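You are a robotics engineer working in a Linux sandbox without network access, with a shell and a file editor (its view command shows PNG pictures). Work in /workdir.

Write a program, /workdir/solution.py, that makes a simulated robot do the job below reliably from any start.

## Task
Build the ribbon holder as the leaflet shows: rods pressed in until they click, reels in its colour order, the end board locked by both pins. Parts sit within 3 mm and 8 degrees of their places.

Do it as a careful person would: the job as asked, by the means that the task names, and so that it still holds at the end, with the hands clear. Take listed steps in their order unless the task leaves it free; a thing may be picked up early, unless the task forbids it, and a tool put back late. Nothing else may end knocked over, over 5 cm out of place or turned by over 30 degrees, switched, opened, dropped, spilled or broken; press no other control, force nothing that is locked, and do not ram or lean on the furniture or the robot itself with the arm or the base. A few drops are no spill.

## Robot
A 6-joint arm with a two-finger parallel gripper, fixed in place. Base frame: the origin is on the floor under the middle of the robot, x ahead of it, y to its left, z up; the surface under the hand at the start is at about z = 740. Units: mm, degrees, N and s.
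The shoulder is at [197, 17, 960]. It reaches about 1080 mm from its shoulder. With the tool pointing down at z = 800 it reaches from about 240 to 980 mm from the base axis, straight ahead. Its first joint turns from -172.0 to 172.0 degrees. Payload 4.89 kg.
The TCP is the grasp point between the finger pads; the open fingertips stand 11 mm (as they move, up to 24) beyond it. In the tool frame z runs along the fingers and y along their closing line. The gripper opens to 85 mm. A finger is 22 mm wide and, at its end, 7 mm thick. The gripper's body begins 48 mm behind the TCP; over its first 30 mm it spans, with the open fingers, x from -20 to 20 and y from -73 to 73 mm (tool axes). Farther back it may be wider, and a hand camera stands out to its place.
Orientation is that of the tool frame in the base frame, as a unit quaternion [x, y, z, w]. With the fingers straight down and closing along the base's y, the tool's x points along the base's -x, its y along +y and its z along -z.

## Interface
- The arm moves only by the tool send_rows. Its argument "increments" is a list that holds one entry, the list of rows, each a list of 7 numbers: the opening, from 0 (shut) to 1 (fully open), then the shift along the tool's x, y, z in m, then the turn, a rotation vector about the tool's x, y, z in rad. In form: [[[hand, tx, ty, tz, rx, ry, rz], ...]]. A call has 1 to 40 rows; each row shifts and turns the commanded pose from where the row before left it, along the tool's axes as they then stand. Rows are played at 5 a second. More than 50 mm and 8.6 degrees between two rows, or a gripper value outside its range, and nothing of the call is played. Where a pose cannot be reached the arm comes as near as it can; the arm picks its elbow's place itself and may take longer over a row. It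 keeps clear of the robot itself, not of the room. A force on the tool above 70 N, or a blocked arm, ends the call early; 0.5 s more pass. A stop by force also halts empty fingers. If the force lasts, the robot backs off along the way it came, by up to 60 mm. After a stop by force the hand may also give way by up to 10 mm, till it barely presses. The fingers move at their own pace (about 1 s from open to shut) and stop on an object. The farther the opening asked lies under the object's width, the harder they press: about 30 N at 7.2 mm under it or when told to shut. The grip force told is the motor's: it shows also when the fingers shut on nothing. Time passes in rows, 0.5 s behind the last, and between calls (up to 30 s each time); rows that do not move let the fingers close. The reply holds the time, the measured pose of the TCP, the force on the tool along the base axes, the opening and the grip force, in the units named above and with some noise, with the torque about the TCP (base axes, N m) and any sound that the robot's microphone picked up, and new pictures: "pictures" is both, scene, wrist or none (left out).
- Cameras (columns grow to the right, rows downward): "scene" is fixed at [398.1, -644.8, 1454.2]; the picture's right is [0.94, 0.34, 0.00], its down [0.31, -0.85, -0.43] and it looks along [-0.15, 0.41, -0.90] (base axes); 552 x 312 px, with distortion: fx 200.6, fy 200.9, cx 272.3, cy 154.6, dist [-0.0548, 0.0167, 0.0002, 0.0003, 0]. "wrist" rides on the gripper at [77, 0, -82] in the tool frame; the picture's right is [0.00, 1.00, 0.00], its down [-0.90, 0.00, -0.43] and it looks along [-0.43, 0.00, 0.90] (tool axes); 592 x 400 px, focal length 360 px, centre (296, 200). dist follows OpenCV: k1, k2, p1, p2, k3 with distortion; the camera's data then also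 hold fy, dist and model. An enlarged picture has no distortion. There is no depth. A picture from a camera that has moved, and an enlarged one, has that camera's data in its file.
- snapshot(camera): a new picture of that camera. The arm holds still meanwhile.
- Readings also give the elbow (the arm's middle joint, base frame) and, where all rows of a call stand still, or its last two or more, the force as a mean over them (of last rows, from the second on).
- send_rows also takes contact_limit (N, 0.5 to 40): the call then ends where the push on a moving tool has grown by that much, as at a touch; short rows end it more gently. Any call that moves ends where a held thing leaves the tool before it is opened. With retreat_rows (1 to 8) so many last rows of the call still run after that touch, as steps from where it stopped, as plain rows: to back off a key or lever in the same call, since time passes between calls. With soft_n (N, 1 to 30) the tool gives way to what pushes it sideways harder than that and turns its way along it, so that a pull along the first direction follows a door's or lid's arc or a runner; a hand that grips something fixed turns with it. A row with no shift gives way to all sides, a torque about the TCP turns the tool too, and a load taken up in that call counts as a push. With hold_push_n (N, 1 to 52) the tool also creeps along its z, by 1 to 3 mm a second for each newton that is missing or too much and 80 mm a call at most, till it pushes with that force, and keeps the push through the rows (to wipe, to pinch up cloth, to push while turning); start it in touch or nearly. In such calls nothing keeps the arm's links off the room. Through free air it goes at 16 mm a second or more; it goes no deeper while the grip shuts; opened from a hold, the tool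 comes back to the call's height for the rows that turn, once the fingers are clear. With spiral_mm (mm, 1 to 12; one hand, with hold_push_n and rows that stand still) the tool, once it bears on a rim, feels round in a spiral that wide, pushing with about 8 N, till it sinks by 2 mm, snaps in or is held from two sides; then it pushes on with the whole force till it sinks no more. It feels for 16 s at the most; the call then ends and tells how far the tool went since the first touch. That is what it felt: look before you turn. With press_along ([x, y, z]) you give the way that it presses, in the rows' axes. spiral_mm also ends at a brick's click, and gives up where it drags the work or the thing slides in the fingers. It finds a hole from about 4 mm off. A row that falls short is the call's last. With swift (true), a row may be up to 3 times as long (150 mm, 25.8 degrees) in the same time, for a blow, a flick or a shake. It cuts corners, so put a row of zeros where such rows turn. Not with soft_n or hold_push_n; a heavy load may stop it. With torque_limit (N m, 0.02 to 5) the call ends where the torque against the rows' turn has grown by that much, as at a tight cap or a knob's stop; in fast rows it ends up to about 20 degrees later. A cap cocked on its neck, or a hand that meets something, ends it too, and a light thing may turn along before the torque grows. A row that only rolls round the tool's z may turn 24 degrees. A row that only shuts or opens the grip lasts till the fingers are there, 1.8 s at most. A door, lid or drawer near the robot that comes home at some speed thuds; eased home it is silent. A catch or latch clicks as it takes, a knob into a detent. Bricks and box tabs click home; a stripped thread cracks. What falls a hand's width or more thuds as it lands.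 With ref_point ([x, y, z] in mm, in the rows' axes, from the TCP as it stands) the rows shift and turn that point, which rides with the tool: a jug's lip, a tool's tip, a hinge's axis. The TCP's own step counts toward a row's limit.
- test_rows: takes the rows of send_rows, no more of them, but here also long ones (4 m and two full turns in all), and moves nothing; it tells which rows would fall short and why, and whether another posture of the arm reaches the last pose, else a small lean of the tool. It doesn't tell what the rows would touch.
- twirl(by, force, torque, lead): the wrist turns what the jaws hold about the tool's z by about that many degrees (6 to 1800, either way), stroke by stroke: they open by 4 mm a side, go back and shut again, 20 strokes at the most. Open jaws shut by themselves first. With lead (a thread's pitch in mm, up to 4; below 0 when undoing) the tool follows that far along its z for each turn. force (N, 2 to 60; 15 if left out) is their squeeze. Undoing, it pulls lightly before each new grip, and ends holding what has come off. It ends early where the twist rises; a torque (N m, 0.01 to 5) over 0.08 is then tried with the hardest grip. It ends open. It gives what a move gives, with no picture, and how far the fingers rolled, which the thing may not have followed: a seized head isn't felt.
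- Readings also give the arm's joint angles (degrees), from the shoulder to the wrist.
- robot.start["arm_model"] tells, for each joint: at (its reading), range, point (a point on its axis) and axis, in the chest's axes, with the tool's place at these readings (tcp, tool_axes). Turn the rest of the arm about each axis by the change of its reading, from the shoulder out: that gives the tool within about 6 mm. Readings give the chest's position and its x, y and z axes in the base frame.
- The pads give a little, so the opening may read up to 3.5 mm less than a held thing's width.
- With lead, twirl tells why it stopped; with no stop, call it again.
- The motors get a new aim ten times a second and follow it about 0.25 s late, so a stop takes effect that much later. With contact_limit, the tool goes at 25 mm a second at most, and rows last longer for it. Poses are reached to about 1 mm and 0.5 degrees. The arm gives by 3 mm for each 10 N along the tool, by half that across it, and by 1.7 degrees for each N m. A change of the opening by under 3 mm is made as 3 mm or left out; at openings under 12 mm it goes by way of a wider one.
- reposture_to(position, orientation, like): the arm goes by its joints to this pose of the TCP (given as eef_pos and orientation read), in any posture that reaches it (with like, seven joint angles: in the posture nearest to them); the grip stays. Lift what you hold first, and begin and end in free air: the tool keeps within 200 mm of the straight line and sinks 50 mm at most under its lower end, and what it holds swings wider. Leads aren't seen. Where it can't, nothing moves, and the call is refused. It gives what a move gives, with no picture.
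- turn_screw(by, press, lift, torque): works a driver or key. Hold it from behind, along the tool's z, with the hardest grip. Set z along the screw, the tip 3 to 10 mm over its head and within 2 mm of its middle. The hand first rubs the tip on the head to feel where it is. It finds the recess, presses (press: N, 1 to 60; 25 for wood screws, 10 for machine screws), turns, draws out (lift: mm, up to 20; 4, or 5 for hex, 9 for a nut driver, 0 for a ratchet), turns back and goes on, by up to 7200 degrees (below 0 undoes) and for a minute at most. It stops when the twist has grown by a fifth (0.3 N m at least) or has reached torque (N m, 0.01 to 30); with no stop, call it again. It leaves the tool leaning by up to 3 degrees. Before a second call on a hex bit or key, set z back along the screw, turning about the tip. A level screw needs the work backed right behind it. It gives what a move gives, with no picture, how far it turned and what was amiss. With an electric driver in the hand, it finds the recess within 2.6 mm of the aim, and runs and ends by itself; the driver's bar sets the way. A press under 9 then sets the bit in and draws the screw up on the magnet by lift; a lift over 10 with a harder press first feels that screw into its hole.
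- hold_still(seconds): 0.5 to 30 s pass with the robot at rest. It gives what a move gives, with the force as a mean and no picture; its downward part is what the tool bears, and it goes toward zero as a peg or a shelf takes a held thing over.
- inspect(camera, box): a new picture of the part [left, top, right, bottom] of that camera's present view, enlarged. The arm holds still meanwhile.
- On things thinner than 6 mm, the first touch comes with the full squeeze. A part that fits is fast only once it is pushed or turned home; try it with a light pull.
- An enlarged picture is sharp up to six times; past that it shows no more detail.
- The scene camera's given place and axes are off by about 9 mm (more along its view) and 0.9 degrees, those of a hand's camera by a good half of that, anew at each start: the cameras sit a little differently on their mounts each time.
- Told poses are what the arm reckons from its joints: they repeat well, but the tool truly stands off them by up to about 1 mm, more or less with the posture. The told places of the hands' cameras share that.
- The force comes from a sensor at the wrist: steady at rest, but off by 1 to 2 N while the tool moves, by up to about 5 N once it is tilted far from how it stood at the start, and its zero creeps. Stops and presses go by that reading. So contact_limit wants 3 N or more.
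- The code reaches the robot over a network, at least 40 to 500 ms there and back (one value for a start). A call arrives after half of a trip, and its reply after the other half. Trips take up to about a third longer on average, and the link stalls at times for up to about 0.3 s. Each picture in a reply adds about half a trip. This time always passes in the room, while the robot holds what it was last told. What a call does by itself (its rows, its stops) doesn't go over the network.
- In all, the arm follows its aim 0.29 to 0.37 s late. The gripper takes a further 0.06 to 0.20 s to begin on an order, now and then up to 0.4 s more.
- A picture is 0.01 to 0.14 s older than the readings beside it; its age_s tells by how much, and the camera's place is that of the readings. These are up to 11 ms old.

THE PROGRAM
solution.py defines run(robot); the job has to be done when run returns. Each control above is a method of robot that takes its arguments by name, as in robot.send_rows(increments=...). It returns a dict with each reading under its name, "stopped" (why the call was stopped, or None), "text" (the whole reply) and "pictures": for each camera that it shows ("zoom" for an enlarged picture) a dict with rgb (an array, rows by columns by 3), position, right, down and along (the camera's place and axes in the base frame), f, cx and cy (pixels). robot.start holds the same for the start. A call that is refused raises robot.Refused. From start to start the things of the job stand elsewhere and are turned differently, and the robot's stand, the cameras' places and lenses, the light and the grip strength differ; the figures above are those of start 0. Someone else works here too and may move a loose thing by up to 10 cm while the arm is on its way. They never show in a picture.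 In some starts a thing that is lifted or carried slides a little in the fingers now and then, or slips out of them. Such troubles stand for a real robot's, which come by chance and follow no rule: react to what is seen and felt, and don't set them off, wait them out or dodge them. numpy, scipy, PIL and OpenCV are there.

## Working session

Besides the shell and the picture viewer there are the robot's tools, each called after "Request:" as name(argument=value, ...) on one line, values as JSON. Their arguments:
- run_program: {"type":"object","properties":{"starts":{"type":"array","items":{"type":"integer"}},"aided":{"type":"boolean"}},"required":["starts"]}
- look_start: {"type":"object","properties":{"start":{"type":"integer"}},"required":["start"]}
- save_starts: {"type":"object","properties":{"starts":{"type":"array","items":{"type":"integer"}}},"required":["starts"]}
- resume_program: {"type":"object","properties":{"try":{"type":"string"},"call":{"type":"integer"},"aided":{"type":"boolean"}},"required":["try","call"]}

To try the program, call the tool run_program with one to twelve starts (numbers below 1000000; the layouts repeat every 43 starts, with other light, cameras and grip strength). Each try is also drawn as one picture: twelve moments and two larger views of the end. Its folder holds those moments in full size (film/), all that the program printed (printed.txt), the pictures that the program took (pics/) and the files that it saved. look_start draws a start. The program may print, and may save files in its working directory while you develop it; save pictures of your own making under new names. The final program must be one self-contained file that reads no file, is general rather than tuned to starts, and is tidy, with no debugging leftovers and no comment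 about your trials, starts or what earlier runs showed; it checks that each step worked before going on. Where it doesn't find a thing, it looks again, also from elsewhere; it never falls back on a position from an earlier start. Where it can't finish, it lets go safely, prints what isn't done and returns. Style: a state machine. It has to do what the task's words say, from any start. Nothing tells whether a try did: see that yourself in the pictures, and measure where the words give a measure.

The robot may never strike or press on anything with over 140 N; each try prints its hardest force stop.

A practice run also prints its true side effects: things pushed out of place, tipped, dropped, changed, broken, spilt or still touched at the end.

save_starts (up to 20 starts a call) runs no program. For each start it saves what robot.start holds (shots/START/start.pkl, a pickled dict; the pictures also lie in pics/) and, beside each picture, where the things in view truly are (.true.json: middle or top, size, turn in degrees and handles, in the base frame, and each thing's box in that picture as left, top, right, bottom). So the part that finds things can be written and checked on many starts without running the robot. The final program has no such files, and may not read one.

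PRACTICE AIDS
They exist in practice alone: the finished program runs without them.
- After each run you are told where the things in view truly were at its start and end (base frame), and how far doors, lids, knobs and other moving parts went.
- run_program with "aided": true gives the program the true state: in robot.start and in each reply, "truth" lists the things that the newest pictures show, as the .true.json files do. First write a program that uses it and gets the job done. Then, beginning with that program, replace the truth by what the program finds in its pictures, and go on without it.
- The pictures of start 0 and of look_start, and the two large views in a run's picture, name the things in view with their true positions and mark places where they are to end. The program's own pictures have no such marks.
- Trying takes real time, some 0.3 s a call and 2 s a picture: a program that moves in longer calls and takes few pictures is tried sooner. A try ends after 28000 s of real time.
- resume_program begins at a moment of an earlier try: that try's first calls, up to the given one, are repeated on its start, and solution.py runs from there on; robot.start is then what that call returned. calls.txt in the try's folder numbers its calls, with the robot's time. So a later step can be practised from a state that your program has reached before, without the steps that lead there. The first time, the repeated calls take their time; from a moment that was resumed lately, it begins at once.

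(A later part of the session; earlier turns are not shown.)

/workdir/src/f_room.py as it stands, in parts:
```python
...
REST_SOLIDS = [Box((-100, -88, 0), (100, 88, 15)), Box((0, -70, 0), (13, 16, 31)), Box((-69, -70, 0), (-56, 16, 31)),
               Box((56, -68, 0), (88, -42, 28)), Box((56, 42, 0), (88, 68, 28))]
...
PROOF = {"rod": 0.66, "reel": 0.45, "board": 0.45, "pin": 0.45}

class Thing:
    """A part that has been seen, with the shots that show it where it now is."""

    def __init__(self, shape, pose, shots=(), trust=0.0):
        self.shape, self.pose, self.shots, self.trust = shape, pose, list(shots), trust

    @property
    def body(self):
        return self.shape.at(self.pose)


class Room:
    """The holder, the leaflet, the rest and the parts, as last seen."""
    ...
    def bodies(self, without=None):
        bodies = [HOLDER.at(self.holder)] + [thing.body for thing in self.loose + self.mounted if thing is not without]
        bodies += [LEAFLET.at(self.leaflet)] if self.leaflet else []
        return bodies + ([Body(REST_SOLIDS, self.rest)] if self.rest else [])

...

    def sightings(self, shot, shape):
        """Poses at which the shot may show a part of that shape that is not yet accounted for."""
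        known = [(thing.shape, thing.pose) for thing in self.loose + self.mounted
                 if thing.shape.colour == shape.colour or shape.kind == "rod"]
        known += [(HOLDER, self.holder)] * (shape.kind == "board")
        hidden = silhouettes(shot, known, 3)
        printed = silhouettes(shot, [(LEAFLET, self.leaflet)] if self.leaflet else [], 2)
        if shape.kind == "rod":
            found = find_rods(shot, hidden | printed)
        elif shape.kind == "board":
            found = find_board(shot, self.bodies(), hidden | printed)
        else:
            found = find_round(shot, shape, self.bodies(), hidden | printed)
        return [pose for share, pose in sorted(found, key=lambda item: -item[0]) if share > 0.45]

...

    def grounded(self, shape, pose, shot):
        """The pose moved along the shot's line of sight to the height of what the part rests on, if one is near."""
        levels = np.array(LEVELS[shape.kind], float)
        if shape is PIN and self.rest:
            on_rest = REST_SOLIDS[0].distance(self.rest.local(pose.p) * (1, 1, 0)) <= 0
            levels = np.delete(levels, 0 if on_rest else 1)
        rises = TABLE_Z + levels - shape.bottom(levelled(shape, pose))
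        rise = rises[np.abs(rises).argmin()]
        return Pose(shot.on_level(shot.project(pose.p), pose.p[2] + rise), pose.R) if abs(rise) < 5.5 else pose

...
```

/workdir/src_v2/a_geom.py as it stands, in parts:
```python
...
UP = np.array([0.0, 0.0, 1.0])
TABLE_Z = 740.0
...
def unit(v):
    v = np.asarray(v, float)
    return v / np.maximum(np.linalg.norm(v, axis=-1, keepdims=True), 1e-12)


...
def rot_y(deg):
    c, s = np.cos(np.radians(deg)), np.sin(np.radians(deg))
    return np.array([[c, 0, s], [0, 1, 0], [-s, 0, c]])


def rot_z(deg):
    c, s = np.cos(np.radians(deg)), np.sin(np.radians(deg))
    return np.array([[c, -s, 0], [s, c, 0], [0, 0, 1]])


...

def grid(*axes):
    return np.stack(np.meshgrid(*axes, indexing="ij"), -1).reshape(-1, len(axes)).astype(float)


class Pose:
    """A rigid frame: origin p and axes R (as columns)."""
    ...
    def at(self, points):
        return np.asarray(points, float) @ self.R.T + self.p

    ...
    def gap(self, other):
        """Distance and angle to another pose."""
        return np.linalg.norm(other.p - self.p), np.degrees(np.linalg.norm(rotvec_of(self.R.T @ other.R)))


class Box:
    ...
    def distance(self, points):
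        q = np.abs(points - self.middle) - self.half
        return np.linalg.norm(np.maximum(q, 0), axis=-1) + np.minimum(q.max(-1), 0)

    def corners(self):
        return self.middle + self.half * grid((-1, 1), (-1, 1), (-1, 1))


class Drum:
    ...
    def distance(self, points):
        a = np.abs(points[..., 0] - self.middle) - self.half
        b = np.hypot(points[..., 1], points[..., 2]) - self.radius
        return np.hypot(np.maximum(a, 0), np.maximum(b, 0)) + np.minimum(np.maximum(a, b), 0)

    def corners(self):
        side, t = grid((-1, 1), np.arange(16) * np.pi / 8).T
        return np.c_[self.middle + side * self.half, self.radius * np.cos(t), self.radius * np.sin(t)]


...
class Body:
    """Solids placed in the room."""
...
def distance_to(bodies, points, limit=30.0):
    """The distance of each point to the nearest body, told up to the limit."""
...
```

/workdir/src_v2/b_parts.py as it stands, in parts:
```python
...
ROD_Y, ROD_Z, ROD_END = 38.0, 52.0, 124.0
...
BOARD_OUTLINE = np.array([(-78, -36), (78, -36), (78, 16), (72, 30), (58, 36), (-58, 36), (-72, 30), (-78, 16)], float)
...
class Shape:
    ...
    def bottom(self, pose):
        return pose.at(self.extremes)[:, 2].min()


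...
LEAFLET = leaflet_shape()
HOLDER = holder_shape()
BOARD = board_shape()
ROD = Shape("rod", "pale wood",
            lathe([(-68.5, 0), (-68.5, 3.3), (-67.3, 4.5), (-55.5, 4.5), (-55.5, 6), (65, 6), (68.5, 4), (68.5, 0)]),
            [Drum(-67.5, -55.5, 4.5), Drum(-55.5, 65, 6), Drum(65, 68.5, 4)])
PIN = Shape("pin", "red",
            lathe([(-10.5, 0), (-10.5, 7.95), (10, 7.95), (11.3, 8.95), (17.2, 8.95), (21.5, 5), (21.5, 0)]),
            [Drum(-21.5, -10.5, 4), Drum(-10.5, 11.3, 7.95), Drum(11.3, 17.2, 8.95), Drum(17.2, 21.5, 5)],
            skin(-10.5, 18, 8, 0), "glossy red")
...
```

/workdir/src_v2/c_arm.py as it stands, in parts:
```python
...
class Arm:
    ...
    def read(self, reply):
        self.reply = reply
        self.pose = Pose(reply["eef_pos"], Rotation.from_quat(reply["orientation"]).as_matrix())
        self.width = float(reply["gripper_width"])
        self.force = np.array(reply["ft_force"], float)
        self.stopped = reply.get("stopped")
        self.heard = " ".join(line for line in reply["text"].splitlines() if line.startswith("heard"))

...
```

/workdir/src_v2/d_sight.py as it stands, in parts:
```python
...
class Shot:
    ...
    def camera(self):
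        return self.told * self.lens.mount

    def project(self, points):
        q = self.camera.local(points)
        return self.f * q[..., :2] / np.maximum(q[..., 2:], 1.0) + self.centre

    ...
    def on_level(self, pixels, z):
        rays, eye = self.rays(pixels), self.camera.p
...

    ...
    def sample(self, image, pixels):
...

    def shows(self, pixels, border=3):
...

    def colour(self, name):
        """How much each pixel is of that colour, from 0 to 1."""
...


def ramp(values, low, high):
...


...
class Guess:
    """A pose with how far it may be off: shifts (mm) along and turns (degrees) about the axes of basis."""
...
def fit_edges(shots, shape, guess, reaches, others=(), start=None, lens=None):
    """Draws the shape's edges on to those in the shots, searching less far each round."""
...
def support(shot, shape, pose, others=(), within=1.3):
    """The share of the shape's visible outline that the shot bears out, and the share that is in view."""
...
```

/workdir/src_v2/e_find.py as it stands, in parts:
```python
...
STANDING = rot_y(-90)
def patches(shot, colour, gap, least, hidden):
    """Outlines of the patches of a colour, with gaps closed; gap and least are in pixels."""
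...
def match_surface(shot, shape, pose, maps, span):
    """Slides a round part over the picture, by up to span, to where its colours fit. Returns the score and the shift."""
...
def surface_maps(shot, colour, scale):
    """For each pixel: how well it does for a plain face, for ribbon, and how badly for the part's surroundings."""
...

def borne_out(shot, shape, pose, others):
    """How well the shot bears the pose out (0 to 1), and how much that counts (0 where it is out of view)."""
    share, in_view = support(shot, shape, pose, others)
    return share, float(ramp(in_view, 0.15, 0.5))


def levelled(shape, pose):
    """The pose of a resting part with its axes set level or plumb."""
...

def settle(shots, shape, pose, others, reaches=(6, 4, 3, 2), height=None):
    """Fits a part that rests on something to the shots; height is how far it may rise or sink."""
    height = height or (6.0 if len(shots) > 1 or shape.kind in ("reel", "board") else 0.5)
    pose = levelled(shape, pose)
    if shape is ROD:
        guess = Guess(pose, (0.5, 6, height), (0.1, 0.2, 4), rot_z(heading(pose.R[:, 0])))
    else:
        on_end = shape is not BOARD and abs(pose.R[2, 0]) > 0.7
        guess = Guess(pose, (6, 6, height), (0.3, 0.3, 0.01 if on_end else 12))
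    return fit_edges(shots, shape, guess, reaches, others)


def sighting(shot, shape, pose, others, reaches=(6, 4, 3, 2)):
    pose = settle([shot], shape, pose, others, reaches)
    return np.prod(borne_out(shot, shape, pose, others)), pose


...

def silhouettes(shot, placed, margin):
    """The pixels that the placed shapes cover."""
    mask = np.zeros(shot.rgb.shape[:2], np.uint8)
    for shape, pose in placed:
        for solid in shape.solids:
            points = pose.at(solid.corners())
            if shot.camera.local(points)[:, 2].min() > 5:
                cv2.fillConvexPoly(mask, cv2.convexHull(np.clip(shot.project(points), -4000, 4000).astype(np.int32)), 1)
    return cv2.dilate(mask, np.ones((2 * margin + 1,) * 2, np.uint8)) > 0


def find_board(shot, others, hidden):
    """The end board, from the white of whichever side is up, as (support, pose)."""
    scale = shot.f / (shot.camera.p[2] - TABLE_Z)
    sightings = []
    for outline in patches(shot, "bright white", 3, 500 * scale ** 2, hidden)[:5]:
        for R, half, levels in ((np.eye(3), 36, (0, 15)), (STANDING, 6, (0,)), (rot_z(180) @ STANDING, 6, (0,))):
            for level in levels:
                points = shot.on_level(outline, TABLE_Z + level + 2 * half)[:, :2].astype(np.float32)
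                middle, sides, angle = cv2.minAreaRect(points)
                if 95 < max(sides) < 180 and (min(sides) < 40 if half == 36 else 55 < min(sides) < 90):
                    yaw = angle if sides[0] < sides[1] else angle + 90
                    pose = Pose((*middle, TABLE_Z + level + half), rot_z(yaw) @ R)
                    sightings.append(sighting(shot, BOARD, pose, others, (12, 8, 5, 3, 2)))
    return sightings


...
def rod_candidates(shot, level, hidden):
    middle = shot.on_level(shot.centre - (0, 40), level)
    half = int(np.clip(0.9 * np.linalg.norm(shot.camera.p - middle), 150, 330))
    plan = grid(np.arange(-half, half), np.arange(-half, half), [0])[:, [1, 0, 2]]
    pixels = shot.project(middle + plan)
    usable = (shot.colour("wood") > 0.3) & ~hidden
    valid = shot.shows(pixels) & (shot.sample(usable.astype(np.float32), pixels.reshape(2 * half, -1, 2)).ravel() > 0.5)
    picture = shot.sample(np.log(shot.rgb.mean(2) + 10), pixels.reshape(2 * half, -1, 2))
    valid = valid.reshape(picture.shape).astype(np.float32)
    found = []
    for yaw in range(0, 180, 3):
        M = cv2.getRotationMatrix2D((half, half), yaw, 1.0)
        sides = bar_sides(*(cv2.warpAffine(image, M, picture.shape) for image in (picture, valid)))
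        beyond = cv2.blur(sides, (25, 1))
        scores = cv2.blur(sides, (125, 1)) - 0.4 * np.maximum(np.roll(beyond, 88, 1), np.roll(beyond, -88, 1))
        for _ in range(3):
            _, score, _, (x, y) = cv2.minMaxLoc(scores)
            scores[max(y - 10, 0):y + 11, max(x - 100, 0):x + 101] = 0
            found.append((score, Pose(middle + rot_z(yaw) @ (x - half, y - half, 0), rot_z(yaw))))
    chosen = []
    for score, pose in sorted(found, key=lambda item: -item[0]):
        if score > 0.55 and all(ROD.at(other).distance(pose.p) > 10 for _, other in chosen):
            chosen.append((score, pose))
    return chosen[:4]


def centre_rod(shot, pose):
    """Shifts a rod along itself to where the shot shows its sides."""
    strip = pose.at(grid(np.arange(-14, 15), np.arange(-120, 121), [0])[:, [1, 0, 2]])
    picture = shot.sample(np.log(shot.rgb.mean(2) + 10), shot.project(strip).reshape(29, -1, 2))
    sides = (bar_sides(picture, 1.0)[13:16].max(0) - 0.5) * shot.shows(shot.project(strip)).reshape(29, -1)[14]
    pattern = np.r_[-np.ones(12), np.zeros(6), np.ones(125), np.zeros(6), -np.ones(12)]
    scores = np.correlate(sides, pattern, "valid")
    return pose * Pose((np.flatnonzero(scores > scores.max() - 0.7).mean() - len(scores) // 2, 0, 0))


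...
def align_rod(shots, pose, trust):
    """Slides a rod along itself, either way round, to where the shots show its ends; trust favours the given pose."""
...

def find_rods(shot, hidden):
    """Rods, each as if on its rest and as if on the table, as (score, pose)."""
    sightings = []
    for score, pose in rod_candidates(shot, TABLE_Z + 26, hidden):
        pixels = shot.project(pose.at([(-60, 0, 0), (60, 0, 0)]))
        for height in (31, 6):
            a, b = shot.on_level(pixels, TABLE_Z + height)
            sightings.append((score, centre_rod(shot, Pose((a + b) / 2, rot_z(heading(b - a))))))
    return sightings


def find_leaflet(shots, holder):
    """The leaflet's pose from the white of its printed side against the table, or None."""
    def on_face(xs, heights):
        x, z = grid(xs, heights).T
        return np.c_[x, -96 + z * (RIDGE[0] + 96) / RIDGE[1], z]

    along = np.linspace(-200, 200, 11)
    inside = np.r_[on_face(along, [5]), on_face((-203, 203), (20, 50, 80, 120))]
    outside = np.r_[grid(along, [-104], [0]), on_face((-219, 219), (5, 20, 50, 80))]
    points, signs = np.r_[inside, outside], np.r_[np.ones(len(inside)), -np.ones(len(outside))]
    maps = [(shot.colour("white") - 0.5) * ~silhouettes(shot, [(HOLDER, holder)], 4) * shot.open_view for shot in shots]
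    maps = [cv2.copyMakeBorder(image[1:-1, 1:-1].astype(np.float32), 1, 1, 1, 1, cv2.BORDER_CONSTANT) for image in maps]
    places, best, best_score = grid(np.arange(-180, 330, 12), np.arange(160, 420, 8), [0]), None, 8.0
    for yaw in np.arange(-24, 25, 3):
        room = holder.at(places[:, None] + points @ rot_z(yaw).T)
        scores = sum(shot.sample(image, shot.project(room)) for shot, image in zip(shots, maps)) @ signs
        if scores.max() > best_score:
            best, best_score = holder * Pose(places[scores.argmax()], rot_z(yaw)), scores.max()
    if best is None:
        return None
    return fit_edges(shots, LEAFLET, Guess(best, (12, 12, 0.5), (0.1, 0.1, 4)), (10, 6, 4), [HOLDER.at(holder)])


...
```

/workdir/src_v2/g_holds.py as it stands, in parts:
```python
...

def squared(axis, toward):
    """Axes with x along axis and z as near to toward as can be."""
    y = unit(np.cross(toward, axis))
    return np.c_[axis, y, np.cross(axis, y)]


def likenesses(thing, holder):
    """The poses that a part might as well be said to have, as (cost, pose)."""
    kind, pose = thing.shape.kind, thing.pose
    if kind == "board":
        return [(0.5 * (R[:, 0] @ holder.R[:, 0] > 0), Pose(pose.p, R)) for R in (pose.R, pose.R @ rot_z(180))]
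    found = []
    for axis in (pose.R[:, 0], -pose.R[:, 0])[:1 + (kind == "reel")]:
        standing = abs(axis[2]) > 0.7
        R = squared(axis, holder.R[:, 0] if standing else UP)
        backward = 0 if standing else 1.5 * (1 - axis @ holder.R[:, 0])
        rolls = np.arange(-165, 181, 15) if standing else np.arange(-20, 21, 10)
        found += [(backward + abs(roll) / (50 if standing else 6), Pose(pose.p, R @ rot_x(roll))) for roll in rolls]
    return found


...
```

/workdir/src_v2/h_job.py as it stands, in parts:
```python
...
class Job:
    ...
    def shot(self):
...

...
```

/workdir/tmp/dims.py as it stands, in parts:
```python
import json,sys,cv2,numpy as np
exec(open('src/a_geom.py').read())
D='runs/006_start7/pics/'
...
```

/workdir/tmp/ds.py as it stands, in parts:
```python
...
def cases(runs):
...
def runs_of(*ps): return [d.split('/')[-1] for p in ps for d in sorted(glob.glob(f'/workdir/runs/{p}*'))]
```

View /workdir/tmp/o.png

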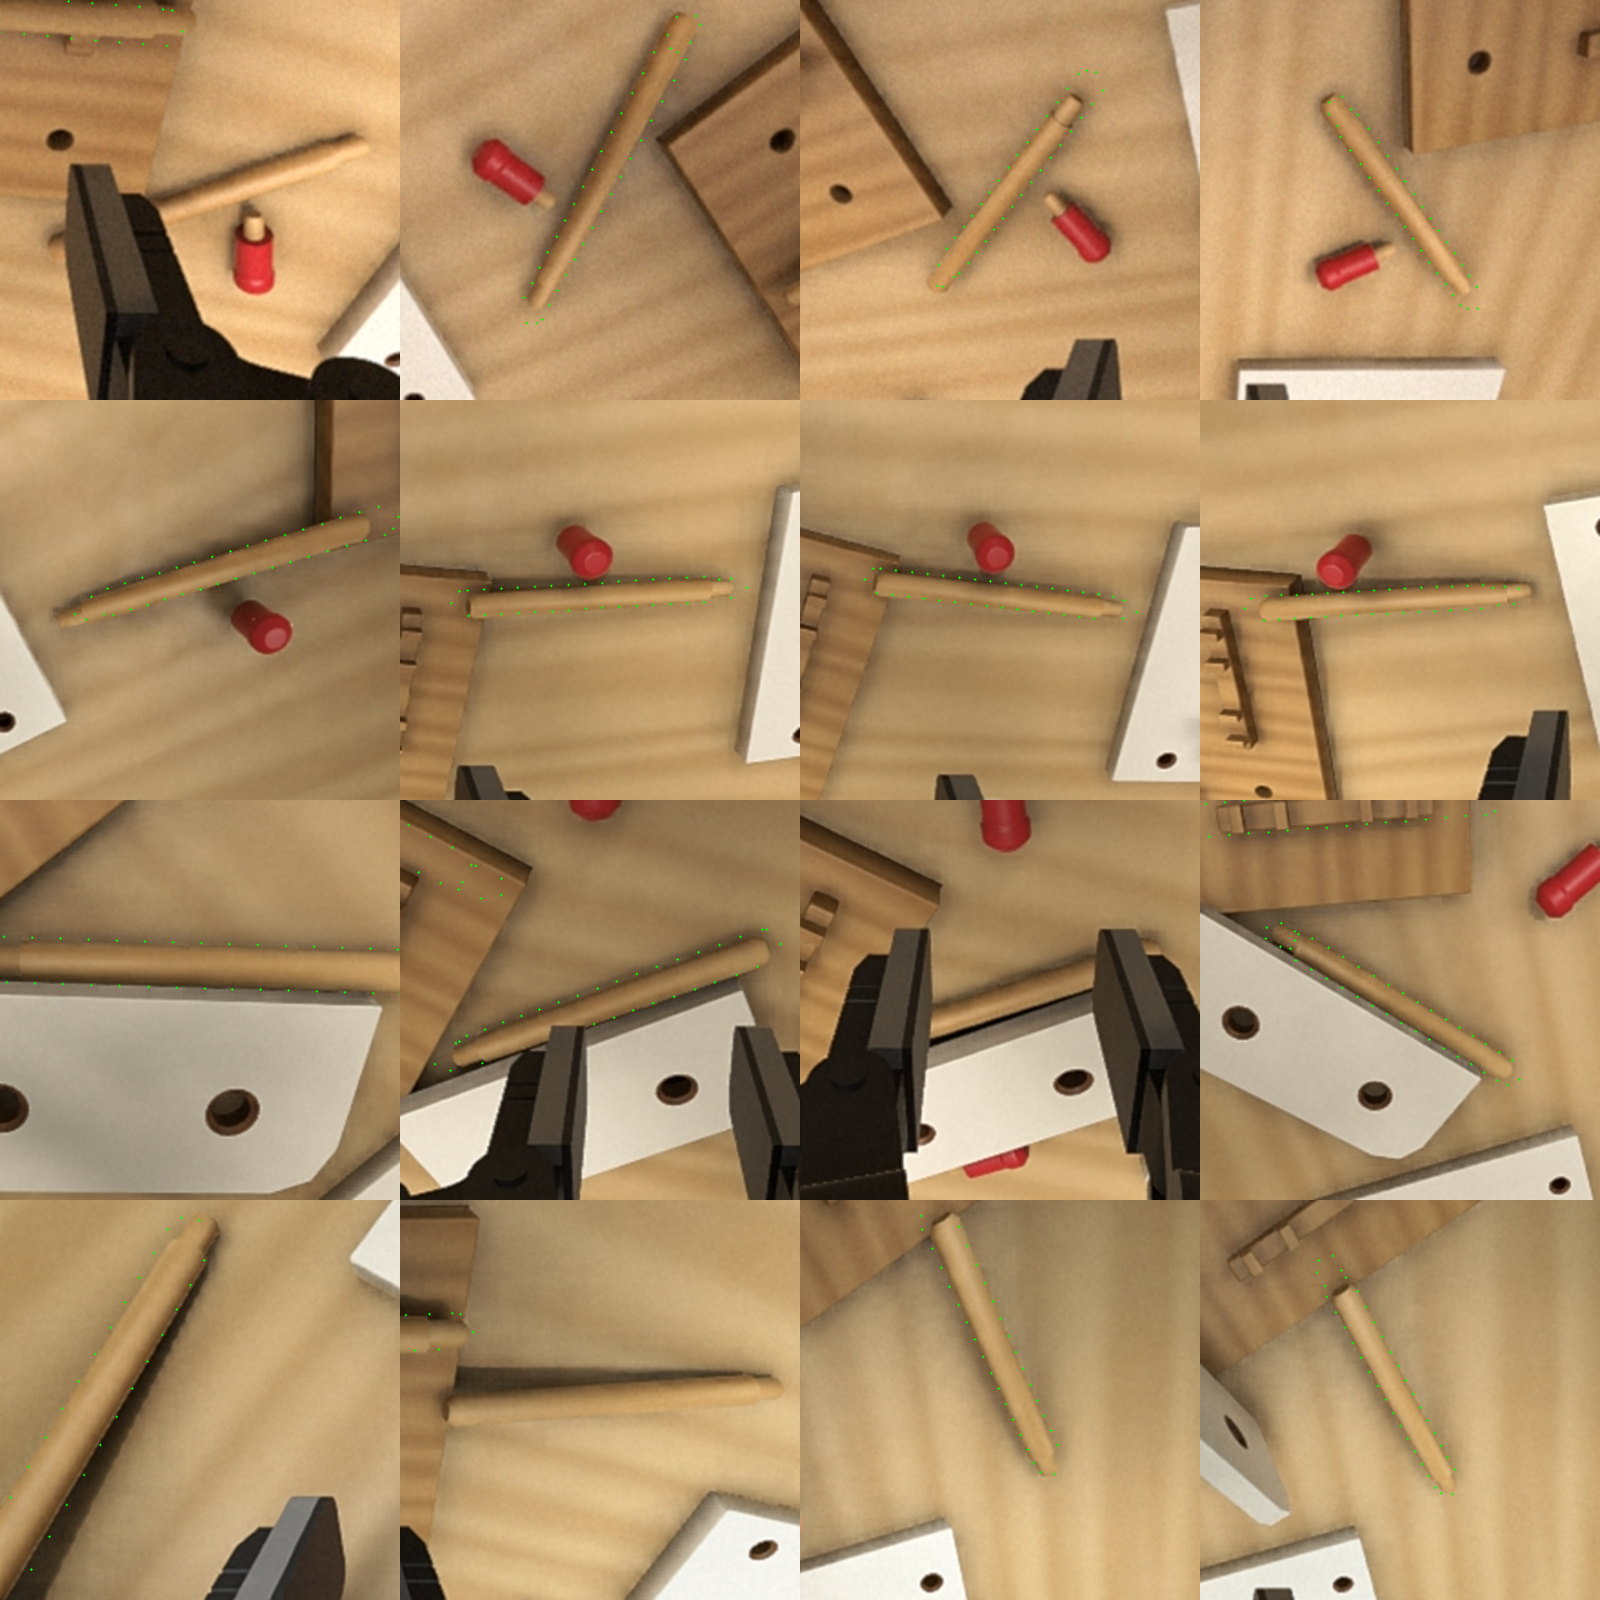

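```bash
cd /workdir; python3 - <<'E'
p='src/e_find.py'; s=open(p).read()

s=s.replace('''def borne_out(shot, shape, pose, others):
    """How well the shot bears the pose out (0 to 1), and how much that counts (0 where it is out of view)."""
    share, in_view = support(shot, shape, pose, others)
    return share, float(ramp(in_view, 0.15, 0.5))
''','''def roundness(shot, a, b):
    """For bars from a to b, at points along each: how plainly the shot darkens to both its sides, and whether it shows."""
    points = a[:, None] + (b - a)[:, None] * np.linspace(0, 1, 16)[:, None]
    across = unit(np.cross((b - a)[:, None], points - shot.camera.p))
    shade = [shot.sample(shot.colour("pale wood"), shot.project(points + offset * across)) for offset in (-7, -5.8, -3, 3, 5.8, 7)]
    drop = np.minimum(shade[2] - np.minimum(shade[0], shade[1]), shade[3] - np.minimum(shade[4], shade[5]))
    return ramp(drop, 0.05, 0.25), shot.shows(shot.project(points).reshape(-1, 2), 8).reshape(drop.shape)


def borne_out(shot, shape, pose, others):
    """How well the shot bears the pose out (0 to 1), and how much that counts (0 where it is out of view)."""
    share, in_view = support(shot, shape, pose, others)
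    if shape is ROD:
        plain, seen = roundness(shot, pose.at([(-50, 0, 0)]), pose.at([(60, 0, 0)]))
        share = max(share, (share + plain[seen].sum() / max(seen.sum(), 8)) / 2)
    return share, float(ramp(in_view, 0.15, 0.5))
''')

s=s.replace('''def settle(shots, shape, pose, others, reaches=(6, 4, 3, 2), height=None):
''','''def askew(shape, pose):
    return pose.gap(levelled(shape, pose))[1] > 4.5


def fit_freely(shots, shape, pose, others, reaches):
    """Fits a part that may lie anyhow to the shots."""
    guess = Guess(pose, (0.5 if shape is ROD else 12, 12, 12), (12 if shape is BOARD else 0.01, 12, 12), pose.R)
    return fit_edges(shots, shape, guess, reaches, others)


def settle(shots, shape, pose, others, reaches=(6, 4, 3, 2), height=None):
''')

a=s.index('def sighting('); b=s.index('def silhouettes(')
s=s[:a]+'''def sighting(shot, shape, pose, others, fallen, reaches=(6, 4, 3, 2)):
    pose = (fit_freely if fallen else settle)([shot], shape, pose, others, reaches)
    return np.prod(borne_out(shot, shape, pose, others)), pose


def attitudes(shape, fallen):
    """The heights over the table at which a round part is sought, each with the axes that it may have there."""
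    half, radius = shape.corners[:, 0].max(), shape.radius
    lying = [rot_z(yaw) for yaw in range(0, 360 if shape is PIN else 180, 12)]
    if not fallen:
        return [(half + 2, [STANDING]), (radius + 5, lying)]
    leaning = [rot_z(yaw) @ rot_y(-lift) for lift, step in ((25, 18), (50, 24), (72, 45)) for yaw in range(0, 360, step)]
    return [(level, lying + leaning + [STANDING]) for level in ((8, 22, 36) if shape is PIN else (16, 34, 56, 84, 112))]


def find_round(shot, shape, others, hidden, fallen):
    """Reels or pins of the shape's colour, as (support, pose)."""
    size = shape.radius * shot.f / (shot.camera.p[2] - TABLE_Z - shape.radius)
    most = 22 if shape is PIN or fallen else 12
    outlines = [outline for outline in patches(shot, shape.colour, 1, 0.3 * size ** 2, hidden)
                if cv2.contourArea(outline.astype(np.float32)) < most * size ** 2]
    maps = surface_maps(shot, shape.colour, size / shape.radius) if outlines else None
    sightings = []
    for outline in outlines[:3]:
        middle = outline.mean(0)
        for level, ways in attitudes(shape, fallen):
            place = shot.on_level(middle, TABLE_Z + level)
            fits = [(*match_surface(shot, shape, Pose(place, R), maps, 0.9 * shape.radius), R) for R in ways]
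            for score, shift, R in sorted(fits, key=lambda fit: -fit[0])[:1 + fallen]:
                if score > 0.55 - 0.1 * fallen:
                    share, pose = sighting(shot, shape, Pose(shot.on_level(middle + shift, TABLE_Z + level), R), others, fallen)
                    sightings.append((share * min(1.0, score / 0.75), pose))
    return sightings


'''+s[b:]

s=s.replace('''                    sightings.append(sighting(shot, BOARD, pose, others, (12, 8, 5, 3, 2)))
    return sightings
''','''                    sightings.append(sighting(shot, BOARD, pose, others, False, (12, 8, 5, 3, 2)))
    return sightings


def holes(shot, hidden):
    """The middles of the dark spots that the shot shows on white."""
    white = cv2.medianBlur((shot.colour("white") > 0.5).astype(np.uint8), 3)
    outlines, nesting = cv2.findContours(white, cv2.RETR_CCOMP, cv2.CHAIN_APPROX_NONE)
    size = shot.f / (shot.camera.p[2] - TABLE_Z - 30)
    middles = [np.array(cv2.minAreaRect(outline)[0]) for k, outline in enumerate(outlines)
               if nesting[0, k, 3] >= 0 and 30 * size ** 2 < cv2.contourArea(outline) < 600 * size ** 2]
    return [middle for middle in middles if not hidden[int(middle[1]), int(middle[0])]]


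def find_fallen_board(shot, others, hidden):
    """The end board, lying anyhow, from its two holes and the white round them, as (support, pose)."""
    border = np.concatenate([np.linspace(a, b, 6, endpoint=False) for a, b in zip(BOARD_OUTLINE, np.roll(BOARD_OUTLINE, 1, 0))])
    inside = np.c_[np.full(len(border), 6), border * (0.95, 0.9)]
    outside = np.c_[np.zeros(len(border)), border * (1.1, 1.25)]
    eye, spots, sightings = shot.camera.p, holes(shot, hidden), []
    for a, b in [(a, b) for a in spots for b in spots if a is not b]:
        ways = []
        for slope, roll in grid(np.arange(-30, 31, 10), np.arange(0, 360, 12)):
            first = shot.on_level(a, TABLE_Z + 30)
            second = shot.on_level(b, TABLE_Z + 30 + 2 * ROD_Y * np.sin(np.radians(slope)))
            middle = eye + ((first + second) / 2 - eye) * 2 * ROD_Y / np.linalg.norm(second - first)
            R = squared(unit(second - first), UP) @ rot_z(-90) @ rot_y(roll)
            pose = Pose(middle - R @ (6, 0, 2), R)
            if R[:, 0] @ unit(eye - middle) > 0.15 and -12 < BOARD.bottom(pose) - TABLE_Z < 90:
                white = [shot.sample(shot.colour("white"), shot.project(pose.at(points))).mean() for points in (inside, outside)]
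                ways.append((white[0] - white[1], pose))
        for score, pose in sorted(ways, key=lambda way: -way[0])[:3]:
            if score > 0.3:
                sightings.append(sighting(shot, BOARD, pose, others, True, (12, 8, 5, 3, 2)))
    return sightings
''')
s=s.replace('''        for R, half, levels in ((np.eye(3), 36, (0, 15)), (STANDING, 6, (0,)), (rot_z(180) @ STANDING, 6, (0,))):
            for level in levels:
                points = shot.on_level(outline, TABLE_Z + level + 2 * half)[:, :2].astype(np.float32)
                middle, sides, angle = cv2.minAreaRect(points)
                if 95 < max(sides) < 180 and (min(sides) < 40 if half == 36 else 55 < min(sides) < 90):
                    yaw = angle if sides[0] < sides[1] else angle + 90
                    pose = Pose((*middle, TABLE_Z + level + half), rot_z(yaw) @ R)
                    sightings.append(sighting(shot, BOARD, pose, others, False, (12, 8, 5, 3, 2)))
''','''        for level in (0, 15):
            middle, sides, angle = cv2.minAreaRect(shot.on_level(outline, TABLE_Z + level + 72)[:, :2].astype(np.float32))
            if 95 < max(sides) < 180 and min(sides) < 40:
                pose = Pose((*middle, TABLE_Z + level + 36), rot_z(angle if sides[0] < sides[1] else angle + 90))
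                sightings.append(sighting(shot, BOARD, pose, others, False, (12, 8, 5, 3, 2)))
''').replace('"""The end board, from the white of whichever side is up, as (support, pose)."""','"""The end board, standing upright, from the white of its top, as (support, pose)."""')

# rods
s=s.replace('''    usable = (shot.colour("wood") > 0.3) & ~hidden
''','''    usable = (cv2.dilate(shot.colour("wood"), np.ones((5, 5), np.uint8)) > 0.3) & ~hidden
''')
s=s.replace('''    picture = shot.sample(np.log(shot.rgb.mean(2) + 10), pixels.reshape(2 * half, -1, 2))
''','''    picture = shot.sample(shot.colour("pale wood") / 2.5, pixels.reshape(2 * half, -1, 2))
''')
s=s.replace('''    picture = shot.sample(np.log(shot.rgb.mean(2) + 10), shot.project(strip).reshape(29, -1, 2))
''','''    picture = shot.sample(shot.colour("pale wood") / 2.5, shot.project(strip).reshape(29, -1, 2))
''')
a=s.index('def find_rods('); b=s.index('def find_leaflet(')
s=s[:a]+'''def find_rods(shot, shots, hidden):
    """Rods, each with its ends at the heights that the other shots bear out, as (score, pose)."""
    sightings, heights = [], grid(*[np.arange(6, 70, 2.0)] * 2)
    unlikely = 0.0015 * np.abs(heights[:, 0] - heights[:, 1]) + 0.001 * np.abs(heights.mean(1) - 20)
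    for score, pose in rod_candidates(shot, TABLE_Z + 26, hidden):
        a, b = (shot.on_level(np.tile(pixel, (len(heights), 1)), TABLE_Z + heights[:, [k]])
                for k, pixel in enumerate(shot.project(pose.at([(-50, 0, 0), (50, 0, 0)]))))
        views = [roundness(other, a, b) for other in shots if other is not shot]
        k = (sum(((plain - 0.3) * seen).mean(1) for plain, seen in views) - unlikely).argmax()
        sightings.append((score, centre_rod(shot, Pose((a[k] + b[k]) / 2, squared(unit(b[k] - a[k]), UP)))))
    return sightings


'''+s[b:]
open(p,'w').write(s)

p='src/g_holds.py'; s=open(p).read()
a=s.index('def squared('); b=s.index('def likenesses(')
sq=s[a:b]; s=s[:a]+s[b:]; open(p,'w').write(s)
p='src/a_geom.py'; s=open(p).read()
s=s.replace('def grid(',sq+'def grid('); open(p,'w').write(s)

p='src/f_room.py'; s=open(p).read()
a=s.index('    def sightings('); b=s.index('    def grounded(')
s=s[:a]+'''    def sightings(self, shot, shots, shape, fallen):
        """Where one of the shots may show a part of that shape that is not yet accounted for, as (support, pose)."""
        known = [(thing.shape, thing.pose) for thing in self.loose + self.mounted
                 if thing.shape.colour == shape.colour or shape is ROD]
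        printed = silhouettes(shot, [(LEAFLET, self.leaflet)] if self.leaflet else [], 2)
        hidden = silhouettes(shot, known, 3) | printed
        if shape is ROD:
            return find_rods(shot, shots, hidden)
        if shape is not BOARD:
            return find_round(shot, shape, self.bodies(), hidden, fallen)
        found = find_board(shot, self.bodies(), hidden | silhouettes(shot, [(HOLDER, self.holder)], 3))
        return found + (find_fallen_board(shot, self.bodies(), hidden) if fallen else [])

    def has_room(self, shape, pose):
        """Whether a part can lie there. The slats of the reels' cradle look like rods, so it is ruled out for them."""
        if shape is ROD and any(ROD.at(pose).distance(point) < 50 for point in self.cradle):
            return False
        taken = [HOLDER.at(self.holder)] + [thing.body for thing in self.loose + self.mounted]
        core = pose.at(np.outer(np.linspace(-0.8, 0.8, 11), (shape.corners[:, 0].max(), 0, 0)))
        in_rest = self.rest and np.mean(Body(REST_SOLIDS, self.rest).distance(core) < 3) > 0.45 and shape is ROD
        return -5 < shape.bottom(pose) - TABLE_Z < 90 and distance_to(taken, core).min() > 0 and not in_rest

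    def discover(self, shape, shots, fallen=False):
        """Adds the part of that shape that the shots bear out best, if there is one, to the loose ones."""
        others, best, best_score = self.bodies(), None, 0.05 if shape is ROD else 0.15
        candidates = [found for shot in shots for found in self.sightings(shot, shots, shape, fallen)]
        tried = []
        for share, start in sorted(candidates, key=lambda found: -found[0]):
            if share < 0.45 - 0.1 * fallen or len(tried) > 16 or any(alike(shape, start, other) for other in tried):
                continue
            showing = [shot for shot in shots if borne_out(shot, shape, start, others)[1] > 0] or shots
            free = fit_freely(showing, shape, start, others, (10, 8, 6, 4, 3, 2)) if fallen else start
            poses = [settle(showing, shape, free, others, (8, 6, 4, 3, 2))] + [free] * askew(shape, free)
            tried += [start, free]
            for pose in poses:
                verdicts = [borne_out(shot, shape, pose, others) for shot in showing]
                score = sum((share - PROOF[shape.kind] - 0.04 * (pose is free)) * weight for share, weight in verdicts)
                score -= 0.1 * len(verdicts) * (shape is PIN and pose.R[2, 0] < 0.7 and not fallen)
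                if score > best_score and self.has_room(shape, pose):
                    best_score = score
                    best = Thing(shape, pose, [shot for shot, (share, _) in zip(showing, verdicts) if share > 0.45])
        if best is not None:
            self.loose.insert(0 if fallen else len(self.loose), best)
        return best

'''+s[b:]
s=s.replace('''class Thing:''','''def alike(shape, a, b):
    """Whether two poses of a part are much the same."""
    axes = np.abs(np.diag(a.R.T @ b.R)) if shape is not PIN else np.diag(a.R.T @ b.R)
    return np.linalg.norm(a.p - b.p) < 5 and axes[0] > 0.985 and (shape is not BOARD or a.R[:, 2] @ b.R[:, 2] > 0.985)


class Thing:''')
open(p,'w').write(s)
E
cat > tmp/e1.py <<'E'
exec(open('/workdir/tmp/ds.py').read())
kinds=sys.argv[1].split(',')
def room_of(s,c):
    room=Room(s.H)
    for sh,p,m in s.things: (room.mounted if m else room.loose).append(Thing(sh,p))
    ts={t['name']:t for x in c['all'][:12] for t in x.truth}
    if 'rod rest' in ts:
        t=ts['rod rest']; room.rest=Pose((*t['centre'][:2],740),rot_z(t['yaw']))
    room.leaflet=find_leaflet(c['all'][:2]+c['all'][7:10],s.H)
    room.cradle=[p.p for sh,p,m in c['all'][11].things if sh.kind=='reel']
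    return room
for run in runs_of(*sys.argv[2:]):
  for c in cases([run]):
    if c['shape'].kind not in kinds: continue
    shots=[s for s in c['shots'] if s.tag=='search'][:3]
    room=room_of(shots[0],c); t0=time.process_time()
    th=room.discover(c['shape'],shots,True)
    msg='None'
    if th:
        t=min(c['truth'],key=lambda t:np.linalg.norm(t['centre']-th.pose.p)) if c['truth'] else None
        k=2 if c['shape'] is BOARD else 0
        tilt=np.degrees(np.arccos(th.pose.R[2,k]))
        if t and c['shape'].kind in('reel','rod') and abs(180-tilt-t['tilt'])<abs(tilt-t['tilt']): tilt=180-tilt
        o=room.bodies(th)
        msg=f"err {t and th.pose.p-t['centre']} tilt {tilt:.0f}/{t and t['tilt']} shares {[tuple(np.round(borne_out(s,c['shape'],th.pose,o),2).tolist()) for s in shots]}"
    print(c['run'],c['step'],len(shots),f'{time.process_time()-t0:.1f}s',msg, '' if th else [(t['centre'],t['tilt']) for t in c['truth']],flush=True)
E
(python3 tmp/e1.py reel 024 > tmp/e1_reel.txt 2>&1 &  python3 tmp/e1.py board,pin,rod 024 022_start25 023_start3 > tmp/e1_o.txt 2>&1; wait); cat tmp/e1_reel.txt tmp/e1_o.txt
```

```text
Traceback (most recent call last):
  File "/workdir/tmp/e1.py", line 17, in <module>
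    th=room.discover(c['shape'],shots,True)
  File "all", line 1219, in discover
TypeError: can't multiply sequence by non-int of type 'numpy.bool'
Traceback (most recent call last):
  File "/workdir/tmp/e1.py", line 17, in <module>
    th=room.discover(c['shape'],shots,True)
  File "all", line 1219, in discover
TypeError: can't multiply sequence by non-int of type 'numpy.bool'
```

```bash
cd /workdir; sed -i 's/    return pose.gap(levelled(shape, pose))\[1\] > 4.5/    return bool(pose.gap(levelled(shape, pose))[1] > 4.5)/' src/e_find.py; export OMP_NUM_THREADS=1 OPENBLAS_NUM_THREADS=1; (python3 tmp/e1.py reel 024 > tmp/e1_reel.txt 2>&1 &  python3 tmp/e1.py board,pin,rod 024 022_start25 023_start3 > tmp/e1_o.txt 2>&1; wait); cat tmp/e1_reel.txt tmp/e1_o.txt | cut -c1-190
```

```text
024_start10 orange reel 3 0.6s err [2.1 2.1 3.7] tilt 35/13 shares [(0.82, 1.0), (0.0, 0.0), (0.0, 0.0)] 
024_start10 orange reel 1 0.5s err [-0.9  0.6 -1. ] tilt 180/180 shares [(0.9, 1.0)] 
024_start10 red reel 1 0.6s err [-1.7  1.8  1.4] tilt 90/90 shares [(0.81, 1.0)] 
024_start28 purple reel 3 2.0s err [-0.5  0.  -0.7] tilt 179/180 shares [(0.9, 1.0), (0.78, 1.0), (0.85, 1.0)] 
024_start28 red reel 3 2.3s err [-0.2  1.2  0. ] tilt 167/167 shares [(0.79, 1.0), (0.8, 1.0), (0.82, 1.0)] 
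024_start28 red reel 1 0.5s err [-0.2 -0.5  1.2] tilt 165/164 shares [(0.86, 1.0)] 
024_start29 orange reel 3 2.4s err [ 0.4 -0.3 -0.7] tilt 171/171 shares [(0.86, 1.0), (0.81, 1.0), (0.81, 1.0)] 
024_start29 red reel 3 1.9s err [ 0.6 -0.7 -1. ] tilt 90/90 shares [(0.89, 1.0), (0.83, 1.0), (0.88, 1.0)] 
024_start30 purple reel 3 2.1s err [-1.3 -0.4 -1.9] tilt 180/180 shares [(0.8, 1.0), (0.77, 1.0), (0.87, 1.0)] 
024_start30 orange reel 3 2.1s err [-0.7 -0.2 -1.5] tilt 179/180 shares [(0.86, 1.0), (0.86, 1.0), (0.89, 1.0)] 
024_start30 red reel 3 2.1s err [-0.7 -0.8 -0.9] tilt 90/90 shares [(0.89, 1.0), (0.88, 1.0), (0.88, 1.0)] 
024_start30 yellow reel 3 2.1s err [-0.9 -1.  -0.6] tilt 179/180 shares [(0.84, 1.0), (0.8, 1.0), (0.82, 1.0)] 
024_start31 purple reel 3 1.6s err [ 0.5 -0.7 -0.1] tilt 90/90 shares [(0.65, 1.0), (0.92, 0.0), (0.83, 1.0)] 
024_start31 orange reel 3 1.7s err [ 0.5  0.2 -0.1] tilt 47/46 shares [(0.75, 1.0), (0.69, 0.46), (0.74, 1.0)] 
024_start31 red reel 3 2.5s err [-0.5 -0.   0.3] tilt 178/180 shares [(0.9, 1.0), (0.86, 1.0), (0.87, 1.0)] 
024_start31 yellow reel 3 2.3s err [-0.2 -0.3 -0. ] tilt 180/180 shares [(0.8, 1.0), (0.79, 1.0), (0.76, 1.0)] 
024_start32 red reel 3 2.3s err [-0.8 -0.2 -2.4] tilt 31/31 shares [(0.78, 1.0), (0.85, 1.0), (0.71, 1.0)] 
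024_start33 purple reel 3 2.3s err [ 0.2  0.2 -0.7] tilt 179/180 shares [(0.85, 1.0), (0.78, 1.0), (0.89, 1.0)] 
024_start33 orange reel 3 2.2s err [ 0.9 -0.4 -0.2] tilt 90/90 shares [(0.82, 1.0), (0.82, 1.0), (0.82, 1.0)] 
024_start33 red reel 3 2.0s err [0.4 0.6 0.7] tilt 90/90 shares [(0.68, 1.0), (0.74, 1.0), (0.77, 1.0)] 
024_start33 yellow reel 3 2.1s err [ 0.1  0.  -0.5] tilt 60/61 shares [(0.87, 1.0), (0.75, 1.0), (0.77, 1.0)] 
024_start34 purple reel 1 0.4s err [ 1.  -0.5  6.7] tilt 48/29 shares [(0.92, 1.0)] 
024_start34 orange reel 3 0.8s err [-0.1  1.5 -0.7] tilt 11/12 shares [(0.9, 1.0), (0.71, 0.13), (0.83, 0.19)] 
024_start34 red reel 3 1.9s err [-0.3  0.2 -0.5] tilt 180/180 shares [(0.87, 1.0), (0.82, 1.0), (0.84, 1.0)] 
024_start34 yellow reel 3 2.0s err [-0.3 -0.  -0.6] tilt 178/180 shares [(0.88, 1.0), (0.85, 1.0), (0.82, 1.0)] 
024_start38 purple reel 3 2.0s err [ 0.5 -0.3 -1.4] tilt 178/180 shares [(0.88, 1.0), (0.81, 1.0), (0.89, 1.0)] 
024_start38 yellow reel 3 2.0s err [-0.9 -0.3 -0.2] tilt 49/50 shares [(0.77, 1.0), (0.78, 1.0), (0.8, 1.0)] 
024_start39 orange reel 3 2.0s err [-0.   0.3 -0.9] tilt 163/163 shares [(0.87, 1.0), (0.79, 1.0), (0.8, 1.0)] 
024_start39 red reel 1 0.5s err [ 4.5  1.5 -3.2] tilt 83/87 shares [(0.77, 1.0)] 
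024_start39 yellow reel 3 2.0s err [0.9 0.5 0.7] tilt 0/0 shares [(0.66, 1.0), (0.83, 1.0), (0.78, 1.0)] 
024_start40 purple reel 1 0.6s err [ 0.1  0.5 -0.8] tilt 90/90 shares [(0.74, 1.0)] 
024_start40 orange reel 2 0.7s err [-0.6  1.1  0.9] tilt 179/180 shares [(0.84, 0.0), (0.91, 1.0)] 
024_start40 yellow reel 3 2.1s err [-0.9 -0.1  0. ] tilt 13/14 shares [(0.79, 1.0), (0.82, 1.0), (0.75, 1.0)] 
024_start41 purple reel 3 2.2s err [-0.2 -0.3 -1.7] tilt 179/180 shares [(0.91, 1.0), (0.79, 1.0), (0.89, 1.0)] 
024_start41 red reel 3 3.2s err [-0.1  1.1 -0.8] tilt 180/180 shares [(0.84, 1.0), (0.84, 1.0), (0.94, 1.0)] 
024_start10 end board 3 2.4s err [0.  0.3 0.1] tilt 96/96 shares [(0.92, 1.0), (0.99, 1.0), (0.96, 1.0)] 
024_start28 end board 3 3.8s err [-0.5  0.8 -0.5] tilt 81/80 shares [(0.76, 1.0), (0.8, 1.0), (0.77, 1.0)] 
024_start28 far pin 2 1.3s err [-1.5  0.4  0.9] tilt 90/87 shares [(0.84, 1.0), (0.72, 1.0)] 
024_start29 near rod 3 2.1s err [ 0.1 -7.7  1.6] tilt 76/75 shares [(0.85, 1.0), (0.83, 1.0), (0.76, 0.37)] 
024_start29 end board 3 0.7s err [ 0.4 -0.8 -0.9] tilt 0/0 shares [(0.92, 1.0), (0.99, 1.0), (0.95, 1.0)] 
024_start31 end board 3 1.4s err [-0.5  0.1  0.2] tilt 90/89 shares [(0.9, 1.0), (0.9, 1.0), (0.89, 1.0)] 
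024_start32 end board 3 0.9s err [ 0.1  1.7 -1. ] tilt 0/0 shares [(0.98, 1.0), (0.97, 1.0), (0.93, 1.0)] 
024_start33 near rod 3 1.8s err [ 0.5 -0.4  0.2] tilt 90/90 shares [(0.9, 1.0), (0.92, 1.0), (0.85, 1.0)] 
024_start33 end board 3 1.6s err [-0.3 -0.5 -0.1] tilt 0/0 shares [(0.9, 1.0), (0.9, 1.0), (0.92, 1.0)] 
024_start33 far pin 3 2.4s err [-0.1  0.5 -0. ] tilt 0/0 shares [(1.0, 1.0), (1.0, 1.0), (0.98, 1.0)] 
024_start34 end board 3 2.1s err [ 0.9  0.4 -0.3] tilt 95/95 shares [(0.97, 1.0), (0.99, 1.0), (0.99, 1.0)] 
024_start38 end board 3 3.5s err [ 0.1  0.  -1.1] tilt 0/0 shares [(0.92, 1.0), (0.8, 1.0), (0.77, 1.0)] 
024_start39 end board 3 3.3s err [0.9 0.2 0.6] tilt 21/21 shares [(0.95, 1.0), (0.95, 1.0), (0.99, 1.0)] 
024_start39 far pin 1 0.8s None [([159.0, -600.0, 748.0], 87), ([88.0, -567.0, 768.0], 32)]
024_start40 end board 3 3.6s err [-0.5  0.6  0.1] tilt 78/79 shares [(0.9, 1.0), (0.98, 1.0), (0.98, 1.0)] 
024_start40 far pin 2 1.0s err [-4.9  1.  -4.4] tilt 89/0 shares [(0.77, 1.0), (0.76, 1.0)] 
024_start40 near pin 3 2.4s err [-0.8  0.  -0.6] tilt 0/0 shares [(1.0, 1.0), (1.0, 1.0), (1.0, 1.0)] 
024_start41 near rod 3 1.7s err [-0.6  0.5 -0.6] tilt 90/90 shares [(0.89, 1.0), (0.82, 1.0), (0.91, 1.0)] 
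024_start41 end board 3 1.9s err [-0.5  0.7 -1.3] tilt 10/10 shares [(0.99, 1.0), (0.96, 1.0), (0.94, 1.0)] 
024_start41 far pin 1 0.3s None [([344.0, -655.0, 749.0], 87), ([193.0, -546.0, 761.0], 0)]
022_start25 end board 3 1.4s err [-0.3 -1.5 -0.8] tilt 121/121 shares [(0.87, 1.0), (0.85, 1.0), (0.98, 1.0)] 
023_start31 far rod 3 1.6s err [ 1.7  1.7 -8. ] tilt 90/90 shares [(0.84, 1.0), (0.0, 0.0), (0.64, 0.49)] 
023_start31 near rod 3 1.5s None [([291.0, -473.0, 746.0], 90)]
023_start34 far rod 2 1.1s err [  3.    1.6 -10.4] tilt 90/90 shares [(0.9, 1.0), (0.0, 0.0)] 
023_start34 near rod 3 1.8s None [([225.0, -431.0, 771.0], 90), ([358.0, -435.0, 753.0], 82)]
023_start35 far rod 3 1.7s err [-2.2  1.5  3.1] tilt 90/90 shares [(0.84, 1.0), (0.0, 0.0), (0.86, 1.0)] 
023_start35 near rod 3 1.6s err [-21.2  10.8  14.3] tilt 90/90 shares [(0.08, 0.38), (0.85, 1.0), (0.05, 0.0)] 
023_start36 far rod 3 1.8s err [-5.8 -0.1 -3.5] tilt 90/90 shares [(0.83, 1.0), (0.66, 0.17), (0.91, 1.0)] 
023_start36 near rod 3 2.0s err [-10.6  -0.   -1.3] tilt 90/90 shares [(0.82, 1.0), (0.9, 1.0), (0.89, 1.0)] 
023_start37 far rod 2 1.3s err [0.7 1.4 1.3] tilt 90/90 shares [(0.86, 1.0), (0.87, 1.0)] 
023_start37 near rod 3 1.8s None [([292.0, 288.0, 771.0], 90), ([390.0, 519.0, 760.0], 90)]
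023_start37 near pin 2 1.0s err [-0.2  0.3 -0.1] tilt 0/0 shares [(1.0, 1.0), (1.0, 1.0)] 
```

```bash
cd /workdir; cat > tmp/e2.py <<'E'
exec(open('/workdir/tmp/ds.py').read())
src=open('tmp/e1.py').read(); exec(src[src.index('def room_of'):src.index('for run in')])
ims=[]
for run,step,k in (('024_start40','far pin',0),('023_start31','near rod',0),('023_start34','near rod',1),('023_start35','near rod',0),('023_start37','near rod',0)):
    c=[c for c in cases([run]) if c['step']==step][k]
    allsh=[s for s in c['shots'] if s.tag=='search']
    p=np.array(c['truth'][-1]['centre'],float)
    shots=sorted([s for s in allsh if s.shows(s.project(p[None]),40)[0]],key=lambda s:np.linalg.norm(s.camera.p-p))[:3]
    room=room_of(allsh[0],c); print(run,step,len(allsh),len(shots),c['truth'][-1]['centre'],c['truth'][-1]['tilt'])
    for s in shots:
        f=sorted(room.sightings(s,shots,c['shape'],True),key=lambda f:-f[0])
        for a,b in f[:4]: print('    ',round(a,2),b.p-p,b.R[:,0]*57.3,room.has_room(c['shape'],b))
    th=room.discover(c['shape'],shots,True)
    if th: print('  ->',th.pose.p-p,th.pose.R[:,0]*57.3,[np.round(borne_out(s,c['shape'],th.pose,room.bodies(th)),2).tolist() for s in shots], align_rod(shots,th.pose,0).p-p if c['shape'] is ROD else '')
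E
python3 tmp/e2.py
```

```text
024_start40 far pin 2 2 [411.0, -536.0, 775.0] 0
     1.0 [  3.8  -1.1 -11.4] [ 1.5 -0.3 57.3] False
     1.0 [  3.4  -1.  -10.7] [ 1.3 -0.2 57.3] False
     1.0 [  3.3  -1.  -10.4] [ 1.2 -0.2 57.3] False
     1.0 [ 3.1 -0.9 -9.9] [ 0.9 -0.1 57.3] False
     1.0 [  4.3  -1.2 -10.7] [ 0.3  0.3 57.3] False
     1.0 [  4.1  -1.  -10.7] [ 1.2 -0.3 57.3] False
     1.0 [ 3.5 -0.8 -9.6] [ 0.8 -0.2 57.3] False
     1.0 [ 3.5 -0.8 -9.4] [ 0.6 -0.3 57.3] False
  -> [-4.9  1.  -4.4] [ 55.6 -14.    0.6] [[0.76, 1.0], [0.77, 1.0]] 
023_start31 near rod 25 3 [291.0, -473.0, 746.0] 90
     0.57 [-0.5  0.7  0.9] [44.5 36.   1.1] True
     0.57 [0.8 2.5 0. ] [44.5 36.1  0. ] TrueTraceback (most recent call last):
  File "/workdir/tmp/e2.py", line 5, in <module>
    c=[c for c in cases([run]) if c['step']==step][k]
      ~~~~~~~~~~~~~~~~~~~~~~~~~~~~~~~~~~~~~~~~~~~~^^^
IndexError: list index out of range
```

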